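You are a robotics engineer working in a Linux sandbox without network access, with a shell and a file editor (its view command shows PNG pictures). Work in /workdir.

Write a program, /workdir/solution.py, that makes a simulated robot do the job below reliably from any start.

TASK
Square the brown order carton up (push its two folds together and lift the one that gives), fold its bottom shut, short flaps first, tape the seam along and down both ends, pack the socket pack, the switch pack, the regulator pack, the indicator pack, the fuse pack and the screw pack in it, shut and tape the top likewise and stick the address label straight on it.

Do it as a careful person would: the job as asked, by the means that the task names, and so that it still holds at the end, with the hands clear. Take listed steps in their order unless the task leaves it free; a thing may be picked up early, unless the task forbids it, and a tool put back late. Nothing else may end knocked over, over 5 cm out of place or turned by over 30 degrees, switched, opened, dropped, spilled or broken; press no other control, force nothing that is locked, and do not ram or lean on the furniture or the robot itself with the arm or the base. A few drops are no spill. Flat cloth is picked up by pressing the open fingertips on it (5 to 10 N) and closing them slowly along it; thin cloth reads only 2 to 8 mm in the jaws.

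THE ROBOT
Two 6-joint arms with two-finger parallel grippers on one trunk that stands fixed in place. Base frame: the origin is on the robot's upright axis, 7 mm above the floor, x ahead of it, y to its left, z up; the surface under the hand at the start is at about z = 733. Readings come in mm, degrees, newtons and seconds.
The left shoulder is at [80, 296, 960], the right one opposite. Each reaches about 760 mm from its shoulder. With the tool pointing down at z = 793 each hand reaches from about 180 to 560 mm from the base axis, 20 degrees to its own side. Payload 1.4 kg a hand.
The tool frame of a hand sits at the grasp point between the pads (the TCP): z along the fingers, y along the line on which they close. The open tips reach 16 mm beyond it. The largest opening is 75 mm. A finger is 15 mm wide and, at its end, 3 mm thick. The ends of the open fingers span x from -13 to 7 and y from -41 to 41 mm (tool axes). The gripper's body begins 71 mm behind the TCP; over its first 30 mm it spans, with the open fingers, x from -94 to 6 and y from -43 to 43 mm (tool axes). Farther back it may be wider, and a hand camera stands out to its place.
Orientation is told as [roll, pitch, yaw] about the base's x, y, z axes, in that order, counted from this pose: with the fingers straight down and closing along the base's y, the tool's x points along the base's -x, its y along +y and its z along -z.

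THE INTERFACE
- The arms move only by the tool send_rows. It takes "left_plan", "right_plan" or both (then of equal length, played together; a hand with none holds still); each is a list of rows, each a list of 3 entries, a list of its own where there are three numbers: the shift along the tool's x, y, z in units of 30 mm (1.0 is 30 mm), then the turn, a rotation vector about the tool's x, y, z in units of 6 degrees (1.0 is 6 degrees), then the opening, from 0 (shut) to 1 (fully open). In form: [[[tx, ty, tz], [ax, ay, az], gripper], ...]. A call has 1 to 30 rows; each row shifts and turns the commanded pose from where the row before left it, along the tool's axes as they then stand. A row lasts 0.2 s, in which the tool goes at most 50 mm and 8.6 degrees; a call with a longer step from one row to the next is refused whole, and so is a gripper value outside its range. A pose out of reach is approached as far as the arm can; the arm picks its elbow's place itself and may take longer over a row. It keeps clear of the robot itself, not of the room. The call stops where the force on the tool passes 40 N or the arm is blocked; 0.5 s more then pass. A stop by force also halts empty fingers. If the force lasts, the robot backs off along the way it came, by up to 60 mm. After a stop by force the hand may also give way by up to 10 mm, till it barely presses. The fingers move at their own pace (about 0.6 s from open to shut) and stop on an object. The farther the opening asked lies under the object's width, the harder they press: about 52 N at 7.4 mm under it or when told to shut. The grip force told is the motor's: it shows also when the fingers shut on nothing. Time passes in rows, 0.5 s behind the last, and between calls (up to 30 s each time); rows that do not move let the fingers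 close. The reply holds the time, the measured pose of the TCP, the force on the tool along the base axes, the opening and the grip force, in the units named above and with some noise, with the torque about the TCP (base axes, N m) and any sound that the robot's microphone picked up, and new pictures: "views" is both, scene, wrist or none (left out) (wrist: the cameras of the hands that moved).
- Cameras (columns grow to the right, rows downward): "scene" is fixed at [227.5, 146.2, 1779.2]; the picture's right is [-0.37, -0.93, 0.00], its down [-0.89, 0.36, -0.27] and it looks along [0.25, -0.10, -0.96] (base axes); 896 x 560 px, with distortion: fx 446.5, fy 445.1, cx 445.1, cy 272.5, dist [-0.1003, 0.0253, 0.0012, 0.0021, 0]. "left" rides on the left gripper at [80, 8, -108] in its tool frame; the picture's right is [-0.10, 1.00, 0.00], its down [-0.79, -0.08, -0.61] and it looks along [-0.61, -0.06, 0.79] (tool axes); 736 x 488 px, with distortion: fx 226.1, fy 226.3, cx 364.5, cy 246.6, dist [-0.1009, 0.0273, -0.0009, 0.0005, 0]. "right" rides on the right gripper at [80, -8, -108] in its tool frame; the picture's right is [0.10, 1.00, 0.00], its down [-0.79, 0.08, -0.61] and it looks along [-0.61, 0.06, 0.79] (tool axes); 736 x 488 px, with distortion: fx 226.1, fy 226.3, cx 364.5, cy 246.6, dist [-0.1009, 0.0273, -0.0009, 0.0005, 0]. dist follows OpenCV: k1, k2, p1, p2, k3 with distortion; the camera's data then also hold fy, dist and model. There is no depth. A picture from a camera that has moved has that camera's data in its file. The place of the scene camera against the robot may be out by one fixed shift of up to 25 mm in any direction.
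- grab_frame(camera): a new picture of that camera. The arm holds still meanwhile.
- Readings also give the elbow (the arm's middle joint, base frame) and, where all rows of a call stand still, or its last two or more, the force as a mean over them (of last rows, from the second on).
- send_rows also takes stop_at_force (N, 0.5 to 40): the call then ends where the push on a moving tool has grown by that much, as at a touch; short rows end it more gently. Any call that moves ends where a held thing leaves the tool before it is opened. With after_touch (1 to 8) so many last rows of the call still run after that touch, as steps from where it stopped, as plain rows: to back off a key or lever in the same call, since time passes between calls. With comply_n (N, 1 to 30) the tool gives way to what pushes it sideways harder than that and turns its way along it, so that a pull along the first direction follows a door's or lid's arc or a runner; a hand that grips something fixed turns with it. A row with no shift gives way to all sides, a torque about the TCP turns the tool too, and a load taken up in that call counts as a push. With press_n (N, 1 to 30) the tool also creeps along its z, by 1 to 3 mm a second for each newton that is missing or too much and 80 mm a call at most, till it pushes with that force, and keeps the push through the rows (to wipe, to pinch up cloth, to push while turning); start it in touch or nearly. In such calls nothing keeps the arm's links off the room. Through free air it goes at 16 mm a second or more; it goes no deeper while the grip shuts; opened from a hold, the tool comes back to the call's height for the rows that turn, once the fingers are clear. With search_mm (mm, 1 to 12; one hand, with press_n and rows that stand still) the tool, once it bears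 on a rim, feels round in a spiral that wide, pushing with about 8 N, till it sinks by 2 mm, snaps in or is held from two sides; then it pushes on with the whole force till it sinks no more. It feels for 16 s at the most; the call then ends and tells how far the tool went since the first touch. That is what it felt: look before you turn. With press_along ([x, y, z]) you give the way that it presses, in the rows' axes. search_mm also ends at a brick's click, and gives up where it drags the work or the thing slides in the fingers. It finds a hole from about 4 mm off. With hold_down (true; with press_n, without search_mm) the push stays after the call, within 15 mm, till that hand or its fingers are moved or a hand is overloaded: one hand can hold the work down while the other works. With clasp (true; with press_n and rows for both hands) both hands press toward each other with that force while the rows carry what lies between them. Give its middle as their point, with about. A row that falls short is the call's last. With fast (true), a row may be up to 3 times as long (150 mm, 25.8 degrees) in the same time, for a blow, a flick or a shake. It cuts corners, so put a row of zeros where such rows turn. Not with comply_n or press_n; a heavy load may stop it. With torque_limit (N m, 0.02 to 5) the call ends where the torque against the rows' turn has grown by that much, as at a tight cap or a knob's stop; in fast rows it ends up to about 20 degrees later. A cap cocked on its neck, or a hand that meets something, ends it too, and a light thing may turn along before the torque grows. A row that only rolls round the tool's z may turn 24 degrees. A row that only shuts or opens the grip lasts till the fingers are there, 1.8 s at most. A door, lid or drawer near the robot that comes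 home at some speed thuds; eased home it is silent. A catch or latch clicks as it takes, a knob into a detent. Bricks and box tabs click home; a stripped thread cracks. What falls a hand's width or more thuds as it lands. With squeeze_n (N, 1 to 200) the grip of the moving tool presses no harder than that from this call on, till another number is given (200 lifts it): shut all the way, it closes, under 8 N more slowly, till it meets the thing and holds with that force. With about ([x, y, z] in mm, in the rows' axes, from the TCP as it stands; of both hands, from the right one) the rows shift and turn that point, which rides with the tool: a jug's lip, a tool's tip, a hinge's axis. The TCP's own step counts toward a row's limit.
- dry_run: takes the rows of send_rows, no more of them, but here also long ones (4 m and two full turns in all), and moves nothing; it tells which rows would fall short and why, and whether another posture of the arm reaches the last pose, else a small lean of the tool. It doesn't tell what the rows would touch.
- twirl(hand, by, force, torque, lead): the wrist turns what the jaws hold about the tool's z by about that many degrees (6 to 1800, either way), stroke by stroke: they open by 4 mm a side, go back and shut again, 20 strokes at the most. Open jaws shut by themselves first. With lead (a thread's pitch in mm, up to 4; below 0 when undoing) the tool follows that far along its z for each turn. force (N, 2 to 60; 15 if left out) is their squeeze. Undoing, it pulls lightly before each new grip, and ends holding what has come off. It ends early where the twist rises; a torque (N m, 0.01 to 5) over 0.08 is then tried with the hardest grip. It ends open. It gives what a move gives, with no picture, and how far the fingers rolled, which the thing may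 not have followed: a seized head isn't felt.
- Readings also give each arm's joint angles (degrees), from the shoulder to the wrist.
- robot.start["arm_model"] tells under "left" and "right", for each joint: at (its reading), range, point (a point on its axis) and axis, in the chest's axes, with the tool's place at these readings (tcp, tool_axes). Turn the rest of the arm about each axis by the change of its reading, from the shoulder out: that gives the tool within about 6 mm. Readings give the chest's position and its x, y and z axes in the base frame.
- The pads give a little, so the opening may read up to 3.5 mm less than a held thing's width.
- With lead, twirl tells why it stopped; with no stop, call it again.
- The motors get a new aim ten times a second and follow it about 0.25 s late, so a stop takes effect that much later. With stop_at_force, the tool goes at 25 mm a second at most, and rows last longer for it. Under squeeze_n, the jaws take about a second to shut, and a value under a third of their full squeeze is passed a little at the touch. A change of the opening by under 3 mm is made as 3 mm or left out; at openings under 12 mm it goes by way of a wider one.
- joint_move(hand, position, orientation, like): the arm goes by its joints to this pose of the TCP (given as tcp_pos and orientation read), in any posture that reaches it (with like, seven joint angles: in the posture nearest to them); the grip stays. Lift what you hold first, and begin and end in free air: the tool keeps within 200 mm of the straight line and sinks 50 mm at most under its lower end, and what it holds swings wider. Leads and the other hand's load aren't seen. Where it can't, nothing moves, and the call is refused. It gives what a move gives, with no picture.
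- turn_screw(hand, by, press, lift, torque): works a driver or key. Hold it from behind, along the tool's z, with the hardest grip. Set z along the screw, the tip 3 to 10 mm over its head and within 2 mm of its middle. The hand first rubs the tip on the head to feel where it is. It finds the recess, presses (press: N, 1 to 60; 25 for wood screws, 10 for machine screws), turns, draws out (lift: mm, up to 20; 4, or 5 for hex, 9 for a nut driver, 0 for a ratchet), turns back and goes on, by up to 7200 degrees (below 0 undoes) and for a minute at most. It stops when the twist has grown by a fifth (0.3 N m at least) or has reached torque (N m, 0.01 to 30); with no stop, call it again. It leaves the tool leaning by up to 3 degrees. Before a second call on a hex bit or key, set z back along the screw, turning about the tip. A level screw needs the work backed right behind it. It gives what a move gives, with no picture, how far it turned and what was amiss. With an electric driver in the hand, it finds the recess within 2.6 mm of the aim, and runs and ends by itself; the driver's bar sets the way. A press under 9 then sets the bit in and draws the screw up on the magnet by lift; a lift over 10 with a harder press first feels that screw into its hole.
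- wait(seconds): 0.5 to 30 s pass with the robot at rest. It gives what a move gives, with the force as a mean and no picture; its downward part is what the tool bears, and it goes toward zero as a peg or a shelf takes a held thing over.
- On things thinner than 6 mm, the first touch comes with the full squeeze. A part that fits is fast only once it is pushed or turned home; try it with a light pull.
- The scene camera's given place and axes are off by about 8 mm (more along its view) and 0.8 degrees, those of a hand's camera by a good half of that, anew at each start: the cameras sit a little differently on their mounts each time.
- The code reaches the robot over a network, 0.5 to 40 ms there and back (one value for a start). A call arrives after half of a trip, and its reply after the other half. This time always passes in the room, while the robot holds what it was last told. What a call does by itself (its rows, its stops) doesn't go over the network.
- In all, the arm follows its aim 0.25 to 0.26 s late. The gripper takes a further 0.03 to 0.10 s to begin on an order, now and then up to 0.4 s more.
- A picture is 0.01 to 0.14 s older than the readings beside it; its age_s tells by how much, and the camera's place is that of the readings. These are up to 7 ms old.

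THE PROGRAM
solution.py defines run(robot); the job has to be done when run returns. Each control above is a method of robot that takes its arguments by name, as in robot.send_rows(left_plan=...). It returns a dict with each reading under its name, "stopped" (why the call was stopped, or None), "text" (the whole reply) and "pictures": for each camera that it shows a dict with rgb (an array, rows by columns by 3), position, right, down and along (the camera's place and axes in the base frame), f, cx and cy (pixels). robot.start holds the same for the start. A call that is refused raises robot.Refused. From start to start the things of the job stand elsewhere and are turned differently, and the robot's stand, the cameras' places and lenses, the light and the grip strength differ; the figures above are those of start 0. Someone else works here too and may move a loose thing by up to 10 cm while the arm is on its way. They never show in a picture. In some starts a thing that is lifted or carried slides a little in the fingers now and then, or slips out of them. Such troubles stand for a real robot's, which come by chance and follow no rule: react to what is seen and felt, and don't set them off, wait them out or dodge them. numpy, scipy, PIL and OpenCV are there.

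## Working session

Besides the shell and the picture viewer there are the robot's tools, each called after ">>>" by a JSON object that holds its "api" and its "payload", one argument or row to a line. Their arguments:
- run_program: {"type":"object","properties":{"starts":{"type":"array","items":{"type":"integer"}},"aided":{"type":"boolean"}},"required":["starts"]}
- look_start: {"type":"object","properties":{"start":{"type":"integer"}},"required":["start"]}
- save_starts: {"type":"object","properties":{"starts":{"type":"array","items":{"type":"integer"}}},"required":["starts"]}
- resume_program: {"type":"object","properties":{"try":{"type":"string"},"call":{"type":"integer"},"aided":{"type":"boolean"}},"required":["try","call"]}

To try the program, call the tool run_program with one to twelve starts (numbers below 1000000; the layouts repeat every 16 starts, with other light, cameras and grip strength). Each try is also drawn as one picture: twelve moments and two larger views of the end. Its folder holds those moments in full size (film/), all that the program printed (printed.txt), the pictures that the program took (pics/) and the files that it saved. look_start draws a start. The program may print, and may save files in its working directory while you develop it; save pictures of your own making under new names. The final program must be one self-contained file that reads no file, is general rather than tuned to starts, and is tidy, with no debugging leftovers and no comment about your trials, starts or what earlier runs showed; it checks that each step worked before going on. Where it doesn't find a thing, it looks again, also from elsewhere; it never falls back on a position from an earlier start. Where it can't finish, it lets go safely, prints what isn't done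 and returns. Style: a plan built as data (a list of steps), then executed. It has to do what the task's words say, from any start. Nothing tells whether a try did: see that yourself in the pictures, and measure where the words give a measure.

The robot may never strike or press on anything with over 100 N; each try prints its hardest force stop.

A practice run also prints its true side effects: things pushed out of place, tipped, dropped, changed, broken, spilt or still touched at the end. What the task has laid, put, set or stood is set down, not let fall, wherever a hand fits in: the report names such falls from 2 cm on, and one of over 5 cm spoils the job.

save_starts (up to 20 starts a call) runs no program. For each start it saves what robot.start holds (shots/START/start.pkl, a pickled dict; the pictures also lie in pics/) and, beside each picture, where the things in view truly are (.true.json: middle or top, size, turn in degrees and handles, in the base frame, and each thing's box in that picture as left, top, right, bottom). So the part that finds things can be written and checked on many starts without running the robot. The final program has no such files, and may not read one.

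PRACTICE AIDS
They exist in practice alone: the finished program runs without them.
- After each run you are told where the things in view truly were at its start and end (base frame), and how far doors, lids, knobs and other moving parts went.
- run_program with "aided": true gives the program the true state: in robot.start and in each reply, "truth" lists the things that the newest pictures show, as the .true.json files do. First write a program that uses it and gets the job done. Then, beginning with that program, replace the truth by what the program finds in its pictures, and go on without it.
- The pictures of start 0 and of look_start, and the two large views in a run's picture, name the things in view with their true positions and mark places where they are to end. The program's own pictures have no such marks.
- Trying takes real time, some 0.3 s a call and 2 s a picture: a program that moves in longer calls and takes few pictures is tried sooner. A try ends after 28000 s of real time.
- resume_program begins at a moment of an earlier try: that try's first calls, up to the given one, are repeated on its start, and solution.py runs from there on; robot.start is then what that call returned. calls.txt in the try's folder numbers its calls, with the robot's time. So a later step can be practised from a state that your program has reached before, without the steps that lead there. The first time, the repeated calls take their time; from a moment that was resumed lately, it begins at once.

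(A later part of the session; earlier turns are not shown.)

View /workdir/my/m.png

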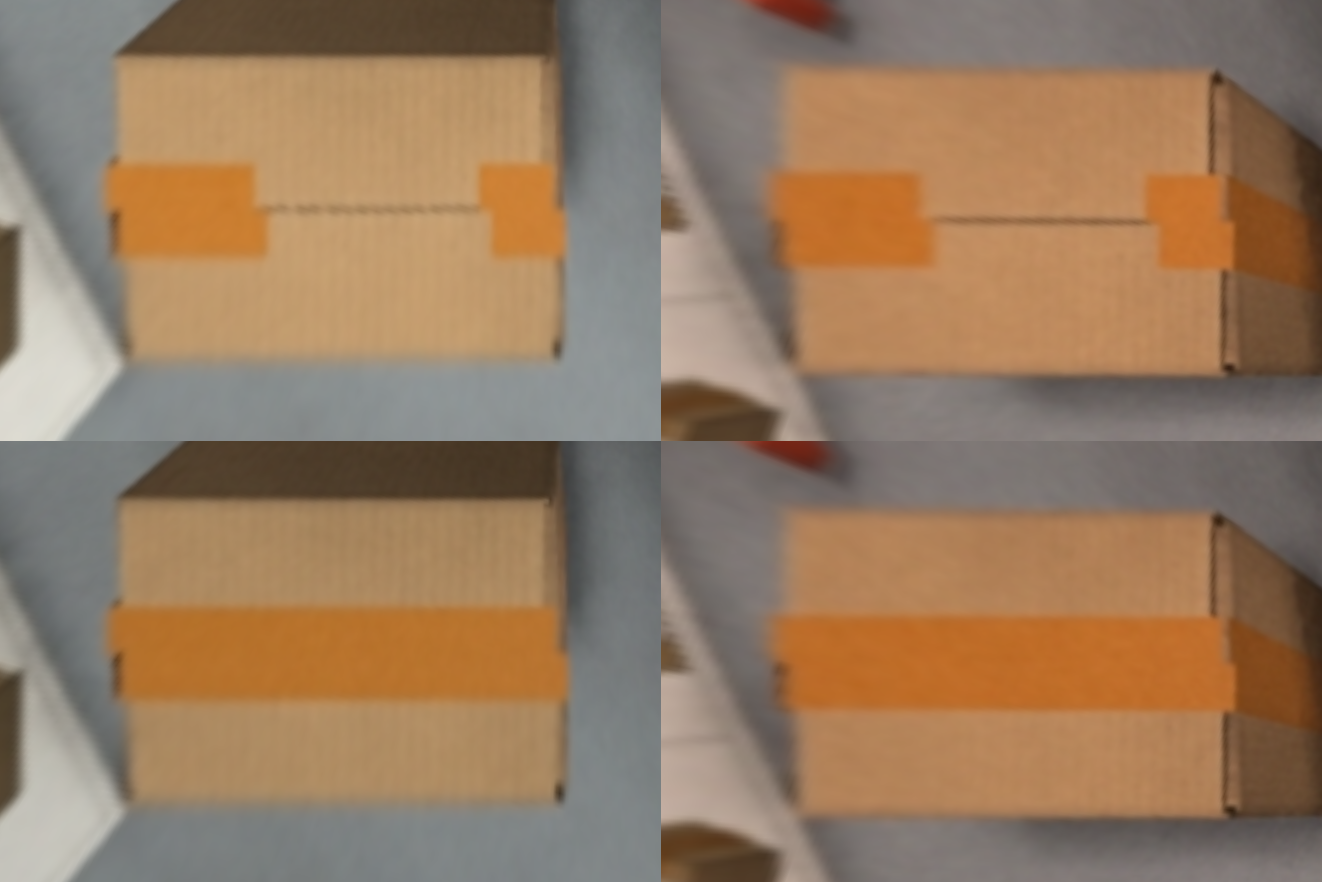

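```bash
cd /workdir; wc -l src/*.py; diff -r src my/old/src096 && echo same; cat src/f_things.py
```

```text
   206 src/a_kin.py
   269 src/b_arm.py
   309 src/c_see.py
   296 src/d_world.py
   174 src/e_job.py
   420 src/f_things.py
   379 src/g_carton.py
   190 src/h_plan.py
  2243 total
same


# ---------------------------------------------------------------- taking things and setting them down

def hover(way):
    return way.but(38 * EZ - 30 * way.R[:, 2], grip=min(75, way.grip + 36))


def squared(grasp):
    """The grasp once the jaws have shut: they turn the thing until its sides lie flat on the pads."""
    across = grasp.R[:, 1]
    return grasp.but(R=from_rotvec(np.degrees(cross(across, across.round()))) @ grasp.R)


def grasp_ease(job, hand, grasp, x, scene):
    way = grasp.on(*job.world.pose(x)).but(grip=min(75, grasp.grip + 20))
    ease = job.ease(hand, [way, hover(way)], scene)
    return ease if ease < 0 else min(ease, job.ease(hand, [way.but(8 * EZ)], scene, 0))


def usable(job, hand, thing, grasps, *places, least=5):
    """Those grasps that suit the thing where it lies and at these places, the easy ones first."""
    scene = job.scene(thing)
    eases = [min([grasp_ease(job, hand, grasp, thing.x, scene),
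                  *(grasp_ease(job, hand, squared(grasp), x, scene) for x in places)]) for grasp in grasps]
    return [grasps[i] for i in sorted(range(len(grasps)), key=lambda i: -min(eases[i], 12)) if eases[i] >= least]


def holds(arm, width):
    return -5 < arm.width - width < 4.5


def reseat(thing):
    """Tells the arm where the weight and the bulk of what it holds now are."""
    seat, (weight, middle) = thing.seat(), thing.weight
    thing.holder.load = weight, (middle - seat.p) @ seat.R
    thing.holder.cargo = np.column_stack([(thing.bulk[:, :3] - seat.p) @ seat.R, thing.bulk[:, 3]])


def part_with(thing):
    """Notes that the thing is out of the hand, about where the hand had it."""
    origin, axes = thing.pose()
    thing.holder.unload()
    thing.holder, thing.x = None, vec(*origin[:2], bearing(axes[:, 0]))


def straddle(job, hand, thing, grasp):
    """Brings the open jaws down on either side of the thing."""
    job.approach(thing, **{hand: hover(grasp.on(*thing.pose()))})
    way = grasp.on(*thing.pose())
    job.move(14, **{hand: [hover(way).but(-20 * EZ), way.but(grip=min(75, way.grip + 20))]})
    trace('reach', *(job.arm[hand].point() - way.point))  #DEV
    return way


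def take(job, hand, thing, grasp, squeeze):
    """Takes a thing up; if a finger comes down on something, the hand first rises and looks again."""
    arm, way = job.arm[hand], straddle(job, hand, thing, grasp)
    if arm.point()[2] - way.point[2] > 8:
        print('  !landed', arm.point() - way.point)  #DEV
        job.move(14, **{hand: hover(way)})
        way = straddle(job, hand, thing, grasp)
    job.jaws(hand, 0, 6, squeeze_n=squeeze)
    miss = arm.point() - way.point  #DEV
    if not holds(arm, grasp.grip):
        raise Trouble(f"the jaws closed to {arm.width:.0f} mm on the {thing.name}")
    thing.holder, thing.grasp, thing.source, thing.x = arm, squared(grasp), thing.x, np.zeros(3)
    reseat(thing)
    job.move(14, **{hand: hover(way).but(grip=0)})
    print('   took', thing.name, 'miss', miss, 'width', arm.width, terr(thing, now()))  #DEV
    check_hold(thing)


def check_hold(thing):
    if not holds(thing.holder, thing.grasp.grip):
        raise Trouble(f"the {thing.name} has slipped")


def gauge_seat(job, thing, views):
    """Measures how the thing sits between the jaws."""
    before = thing.x.copy()
    fit = refine(thing, views, job.world.things, (14, 8, 4, 3), vec(6, 6, 5))
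    note(job.world, thing, before, fit)  #DEV
    if fit < .15:
        thing.x = before
    reseat(thing)
    if abs(thing.x).max() > 10:
        raise Trouble(f"the {thing.name} has slid in the jaws")


def release(job, thing, play):
    """Opens the jaws by so much."""
    arm = thing.holder
    check_hold(thing)
    part_with(thing)
    job.jaws(arm.hand, 0, 1)
    job.jaws(arm.hand, min(75, thing.grasp.grip + play), squeeze_n=200)


def carry(job, hand, goal):
    """Low and level, so that what may slip has not far to fall; or else by any free way."""
    arm, other, scene = job.arm[hand], job.other(hand), job.scene()
    for up in (0, 30, 45):
        ways = [arm.goal.toward(goal, t).but(up * EZ) for t in np.linspace(0, 1, 21)]
        if all(arm.slack(way) > 1 and min(scene.room(spheres), apart(spheres, other.balls(other.goal)) - 20) > 15
               for way in ways for spheres in [arm.balls(way)]):
            return job.move(22, 4.5, **{hand: [ways[0], ways[-1], goal]})
    return job.travel(**{hand: goal})


def put(job, thing, x):
    hand, way = thing.holder.hand, thing.seat().but(grip=0).on(*job.world.pose(x))
    carry(job, hand, hover(way).but(grip=0))
    job.move(12, **{hand: [way.but(30 * EZ), way.but(4 * EZ), way.but(EZ), way.but(-2 * EZ)]})
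    print('   down', job.arm[hand].point() - way.point, terr(thing, now()))  #DEV
    if norm(job.arm[hand].point() - way.point) > 45:
        raise Trouble(f"the {thing.name} does not come down")
    release(job, thing, 20)
    job.move(20, **{hand: hover(way).but(grip=None)})


def berths(job, hand, thing, turns, room):
    """Free places for the thing within the hand's reach: first those with that much room around them."""
    world = job.world
    gap, inside = gaps([*work_zone(job), *world.solids(thing)]), gaps(world.brinks())
    outline = np.vstack([np.linspace(solid[0], np.roll(solid[0], 1, 0), 4).reshape(-1, 3) for _, solid in thing.build()])
    places = []
    for azimuth, turn in itertools.product(SIDE[hand] * np.arange(-24, 80, 3), turns):
        middles, axes = shoulder(hand) + np.arange(220, 530, 12)[:, None] * heading(azimuth), rot(EZ, azimuth + turn)
        free = np.minimum(gap(middles[:, None] + outline @ axes.T).min(1), inside(middles + axes @ thing.weight[1]) - 25)
        places += [(-min(had, room), -k, abs(azimuth), *middle[:2], azimuth + turn)
                   for k, (middle, had) in enumerate(zip(middles, free)) if had >= 8]
    return [vec(*place[3:]) for place in sorted(places)]


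def berth(job, hand, thing, grasps, later, turns, room):
    """One of the grasps, and a free place to take the thing to, at which one of the later grasps suits."""
    scene = job.scene(thing)
    for x in berths(job, hand, thing, turns, room):
        if any(grasp_ease(job, hand, grasp, x, scene) >= 11 for grasp in later):
            for grasp in grasps[:4]:
                if grasp_ease(job, hand, squared(grasp), x, scene) >= 9:
                    return grasp, x
    raise Trouble(f"there is no free place for the {thing.name}")


def in_the_way(job, thing):
    return gaps(work_zone(job))(thing.corners()).min() < 2


# ---------------------------------------------------------------- the tape gun

# To carry the gun, the hand's camera is on the side of the handle's end; to tape, on that of the roll.
CARRYING = [Way(vec(along, 0, 24), aim(0, pitch), grip=20) for pitch, along in ((90, 30), (78, 32), (66, 35), (55, 38))]
TAPING = [Way(vec(35, 0, 24), aim(180, 105), grip=20)]


def gun_grasps(job, *places, least=2):
    """The grasps that suit the gun; if no upright one does, those that lean to either side."""
    upright = CARRYING + TAPING
    leaning = [grasp.but(3 * EZ, R=rot(EX, lean) @ grasp.R) for lean in (15, -15) for grasp in upright]
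    suiting = partial(usable, job, "right", job.world.gun, least=least)
    return suiting(upright, *places) or suiting(leaning, *places)


def park_gun(job):
    """Leaves the gun beside the work, turned so that the hand can take it for taping."""
    gun = job.world.gun
    if not in_the_way(job, gun) and usable(job, "right", gun, TAPING):
        return
    grasp, x = berth(job, "right", gun, gun_grasps(job), TAPING, range(72, 289, 12), 30)
    print('  park', x)  #DEV
    take_gun(job, grasp)
    put(job, gun, x)
    job.find(gun, job.views("right"))


def take_gun(job, grasp):
    gun = job.world.gun
    try:
        take(job, "right", gun, grasp, 200)
    finally:
        if job.gun_home is None and gun.holder:
            job.gun_home = gun.source


def return_gun(job):
    gun = job.world.gun
    if not gun_grasps(job, job.gun_home, least=0):
        grasp, x = berth(job, "right", gun, gun_grasps(job), CARRYING[2:3], (90, -90, 78, -78), 30)
        take_gun(job, grasp)
        put(job, gun, x)
    for grasp in gun_grasps(job, job.gun_home, least=0)[:1]:
        take_gun(job, grasp)
        put(job, gun, job.gun_home)
        job.find(gun, job.views("right"))
    if norm((gun.x - job.gun_home)[:2]) > 20 or abs(wrap(gun.x[2] - job.gun_home[2])) > 10:
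        raise Trouble("the tape gun is not back in its place")


# ---------------------------------------------------------------- the packs

PACK_SQUEEZE = 14
# Where each pack is set down in the carton (across, along, over the table); and the fingers' pitch, lean and place on it.
# All stay out of the arcs through which the short flaps are over-bent. Those on the far side lie crosswise.
SLOTS = {"socket pack": (32, 31, 5, 96, 15, -9), "switch pack": (32, -19, 5, 77, 15, -2),
         "regulator pack": (-27, 10, 5, 89, -8, -8), "indicator pack": (-28, -59, 7, 58, -11, 5),
         "fuse pack": (35, 1, 49, 89, 16, -3), "screw pack": (-24, 2, 47, 88, -4, -5)}
# The hand just fits the carton's length: where along it the hand's middle has to be, and how far behind the TCP that is.
HAND_MIDDLE = 5, 100


def pack_grasps(pack, pitches, azimuths=(90, -90), skews=(0,), back=-5, depth=26):
    x, y, z = size_of(pack)
    return [Way(max(9, z - depth) * EZ - back * heading(azimuth), aim(azimuth + skew, pitch), TIP, x if azimuth % 180 else y)
            for skew in skews for pitch in pitches for azimuth in azimuths]


def stands(pack):
    return size_of(pack) != PACKS[pack.name][1]


def next_grasps(pack):
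    """The grasps for packing a pack or, if it stands on a narrow face, for laying it down."""
    if stands(pack):
        return pack_grasps(pack, [36], (0, 180), back=-3, depth=size_of(pack)[2] / 2)
    across, _, _, pitch, _, back = SLOTS[pack.name]
    return pack_grasps(pack, [pitch], (0, 180) if across > 0 else (90, -90), back=back, depth=12)


def lay_down(job, pack, grasp):
    """Turns a standing pack about the line on which the jaws close, so far that the table lays it flat."""
    standing, pack.build = pack.build, pack_builds(pack.name)[0]
    _, length, height = size_of(pack)
    turned = pack_grasps(pack, (126, 112, 98), [0 if grasp.grip == length else 90], back=0, depth=height / 2 + 3)
    try:
        turned, x = berth(job, "left", pack, turned, pack_grasps(pack, [85], (0, 90, 180, -90)), (-90, 90, 0, 180), 28)
    finally:
        pack.build = standing
    take(job, "left", pack, grasp, PACK_SQUEEZE)
    pack.build, pack.grasp = pack_builds(pack.name)[0], turned
    reseat(pack)
    put(job, pack, x)


def tug(job, pack, push, pitches):
    """Pulls a pack nearer with a finger's pad on its top; tells whether it came along."""
    (*sides, height), (middle, axes), corners = size_of(pack), pack.pose(), pack.corners()
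    gap = gaps([*job.world.solids(pack), *job.world.brinks()])
    line = (middle - shoulder("left")) * (1, 1, 0)
    beside = 1 / max(abs(unit(line) @ axes)[:2] / (vec(*sides) / 2 + 6))
    pulls = [far * heading(bearing(-line) + turn) for far in (30, 50, 70, 90, 110) for turn in range(-90, 91, 15)]
    pulls = [pull for pull in pulls if gap(corners + pull).min() >= 12
             and gap(corners + np.linspace(pull / 4, pull, 6)[:, None]).min() >= 4]
    if not pulls:
        raise Trouble(f"the {pack.name} is hemmed in")
    pulls.sort(key=lambda pull: max(400, norm(line + pull)) - min(30, gap(corners + pull).min()))

    def stroke(pull, pitch, roll):
        """Flat fingers bear with a pad only when they are open, the lower one beside the pack."""
        R, (c, s) = aim(bearing(line), pitch, roll), cs(pitch)
        grip = (height - 6) / c if pitch < 50 else 0
        spot = middle + (height + 2) * EZ + ((grip * s - beside) * unit(line) if grip else 6 * unit(pull))
        top = Way(spot, R, TIP + np.sign(R[2, 1]) * grip / 2 * EY, grip)
        drag = push * (unit(pull) / 3 - EZ)
        return [top.but(40 * EZ - 30 * unit(line)), top.but(10 * EZ), top, top.but(force=-push * EZ),
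                top.but(pull / 8, force=drag), top.but(pull, force=drag), top.but(pull), top.but(pull + 45 * EZ)]

    ways = job.easiest("left", stroke, [(pull, pitch, roll) for pull in pulls[:15] for pitch in pitches
                                        for roll in ((90, -90) if pitch < 80 else (0,))], enough=12)
    job.approach(pack, left=ways[0].but(grip=75))
    ways = [way.but(pack.pose()[0] - middle) for way in ways]
    job.travel(left=ways[0])
    job.move(10, left=ways[1:])
    pack.x[:2] += (ways[-1].point - ways[2].point)[:2]
    job.jaws("left", 75)
    job.find(pack, job.views("left"))
    return norm(pack.pose()[0] - middle) > 15


def draw_in(job, pack):
    if not any(tug(job, pack, *manner) for manner in ((3.5, (80, 75, 60, 50, 38, 32)), (5, (38, 32, 60)), (6, (32, 38, 75)))):
        raise Trouble(f"the {pack.name} does not come along")


def ready(job, pack):
    """Sees to it that the pack lies beside the work, where the hand can take it for packing."""
    for _ in range(7):
        suiting = [] if in_the_way(job, pack) else usable(job, "left", pack, next_grasps(pack))
        if suiting and not stands(pack):
            return
        grasps = usable(job, "left", pack, pack_grasps(pack, (85, 70, 58, 48, 100, 112), (90, -90, 0, 180))
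                        + pack_grasps(pack, (70, 58, 48), skews=(12, -12)))
        if suiting:
            print('  !lay down', pack.name, pack.x, size_of(pack))  #DEV
            lay_down(job, pack, suiting[0])
        elif grasps:
            grasp, x = berth(job, "left", pack, grasps, next_grasps(pack), (-90, 90, 0, 180), 28)
            print('  stage', pack.name, pack.x, x)  #DEV
            take(job, "left", pack, grasp, PACK_SQUEEZE)
            put(job, pack, x)
        else:
            print('  draw', pack.name, pack.x)  #DEV
            draw_in(job, pack)
    raise Trouble(f"the {pack.name} is out of reach")


def gather_packs(job, only_in_the_way):
    for pack in sorted(job.world.things[3:], key=lambda pack: norm(pack.pose()[0] - shoulder("left"))):
        if in_the_way(job, pack) or not only_in_the_way:
            ready(job, pack)


def shows(pack, view, spots):
    colour = PACKS[pack.name][0]
    return lookup(view.mask["pale" if colour == "white" else colour], view.project(spots))


def lies_inside(job, pack, view):
    """Whether a good patch of the pack's colour shows in the carton."""
    origin, axes = job.world.carton.pose()
    chart = shows(pack, view, origin + patch(66, 100, SLOTS[pack.name][2] + size_of(pack)[2]) @ axes.T)
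    share = cv2.blur(chart, (41, 41), borderType=cv2.BORDER_CONSTANT).max()
    print('   inside %.2f' % share)  #DEV
    return share > .3


def off_middle(job, pack, view):
    """How far from the middle of the carton's length the pack lies."""
    (origin, axes), (across, _, height, *_) = job.world.carton.pose(), SLOTS[pack.name]
    spots = patch(18, 100, height + size_of(pack)[2] / 2) + 1.2 * across * EX
    rows = spots[shows(pack, view, origin + spots @ axes.T).mean(1) > .25, 0, 1]
    return np.median(rows) + 2 if len(rows) > 20 else 0


def in_carton(job, across, along, z, lean, grip=0):
    """A pose for the fingertips that keeps the gripper's body and camera between the short flaps."""
    pitch = min(bearing((HAND_MIDDLE[0] - along, 110)), np.interp(z, (40, 60, 120, 150), (95, 101, 101, 80)))
    return Way(vec(across, along, z), rot(EY, -lean) @ aim(-90, pitch), TIP, grip).on(*job.world.carton.pose())


def lower_in(job, pack):
    """Takes the pack and sets it down in the carton; if the hand catches on a flap, it tries a little aside."""
    carton = job.world.carton
    across, along, height, pitch, lean, _ = SLOTS[pack.name]
    place_carton(job, packing_place(job), 30, 10)
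    ready(job, pack)
    grasp = usable(job, "left", pack, next_grasps(pack))[0]
    take(job, "left", pack, grasp, PACK_SQUEEZE)

    def way(up, aside=0, share=1.0, shy=along < 0 < across):
        tilt = 14 + share * (lean - 14)
        origin = vec(18 + share * (across - 18), along - 15 * shy, height + grasp.grip / 2 * abs(cs(tilt)[1]) + up)
        held = pack.seat().but(grip=0).on(NOTHING, rot(EZ, 90 - bearing(grasp.R[:, 0])))
        body = held.p - HAND_MIDDLE[1] * held.R[:, 2]
        swing = bearing((body[2], origin[1] + body[1] - HAND_MIDDLE[0] - aside)) if share else min(0, 80 - pitch)
        return held.on(origin, rot(EY, -tilt) @ rot(EX, swing)).on(*carton.pose())

    gauge_seat(job, pack, job.approach(carton, left=way(205 - height, share=0),
                                       right=job.gaze("right", carton.pose()[0] - 150 * EY)))
    job.move(12, left=way(190 - height, share=0))
    for aside in (0, 7, -7):
        above = way(60 - height / 4, aside)
        job.move(12, left=[way(115 - height, aside, .55), above, way(9, aside)])
        print('   near', aside, (job.left.point() - job.left.goal.point) @ carton.pose()[1], round(job.ease('left', [job.left.goal], job.scene())), job.left.q_goal, 'pitch', round(math.degrees(math.acos(-job.left.goal.R[:, 2] @ carton.pose()[1][:, 1]))))  #DEV
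        if job.left.point()[2] - job.left.goal.point[2] < 10 or aside < 0:
            break
        job.move(12, left=above)
    job.move(8, left=[way(4, aside, shy=False), way(-1, aside, shy=False).but(force=-1.5 * EZ)])
    print('   down', (job.left.point() - job.left.goal.point) @ carton.pose()[1], terr(pack, now()))  #DEV
    release(job, pack, 5)
    job.move(12, left=above.but(grip=None))


def nudge(job, pack):
    """Pushes a pack against the far wall, which leaves room for the fingers beside it."""
    (_, length, height), (_, along, floor, *_, back) = PACKS[pack.name][1], SLOTS[pack.name]
    end, push = WIDE - BOARD - length - 6, .8 * job.world.carton.pose()[1][:, 0]
    job.jaws("left", 0)
    job.move(8, left=[in_carton(job, across, along + back, floor + height + up, lean).but(force=pushing * push)
                      for across, up, lean, pushing in
                      ((-20, 16, 2, 0), (-20, -14, 2, 0), (end, -14, 5, 1), (end - 5, -10, 5, 0), (end, 25, 7, 0))])


def centre(job, pack, off):
    """Pushes a pack of the upper layer back to the middle of the carton's length, out of the short flaps' way."""
    size, (across, _, floor, _, lean, _) = PACKS[pack.name][1], SLOTS[pack.name]
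    end, clear = size[across < 0] / 2 + 4, abs(off) + 13
    job.jaws("left", 0)
    job.move(8, left=[in_carton(job, .9 * across, np.sign(off) * (end + away), floor + size[2] + up, lean / 2)
                      for away, up in ((0, 35), (clear, 12), (clear, -14), (0, -14), (8, -10), (8, 35))])


def stow(job, name):
    world = job.world
    pack = next(pack for pack in world.packs if pack.name == name)
    across, along, floor, *_, back = SLOTS[name]

    def way_out():
        return [in_carton(job, 8, along + back, 150, 9, 40), in_carton(job, 18, along + back, 225, 14, 40)]

    if gaps([world.carton.corners()])(pack.pose()[0]) > 0:
        lower_in(job, pack)
    else:
        job.travel(left=way_out()[1])
        job.move(16, left=way_out()[0])
    if across > 0:
        nudge(job, pack)
    for pushes in range(3):
        job.move(16, left=way_out())
        view, = job.views("left")
        if not lies_inside(job, pack, view):
            raise Trouble(f"the {name} is not in the carton")
        off = off_middle(job, pack, view)
        print('   off', off)  #DEV
        if floor < 40 or pushes == 2 or not 7 < abs(off) < 45:
            break
        job.move(16, left=way_out()[0])
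        centre(job, pack, off)
    world.things.remove(pack)
```

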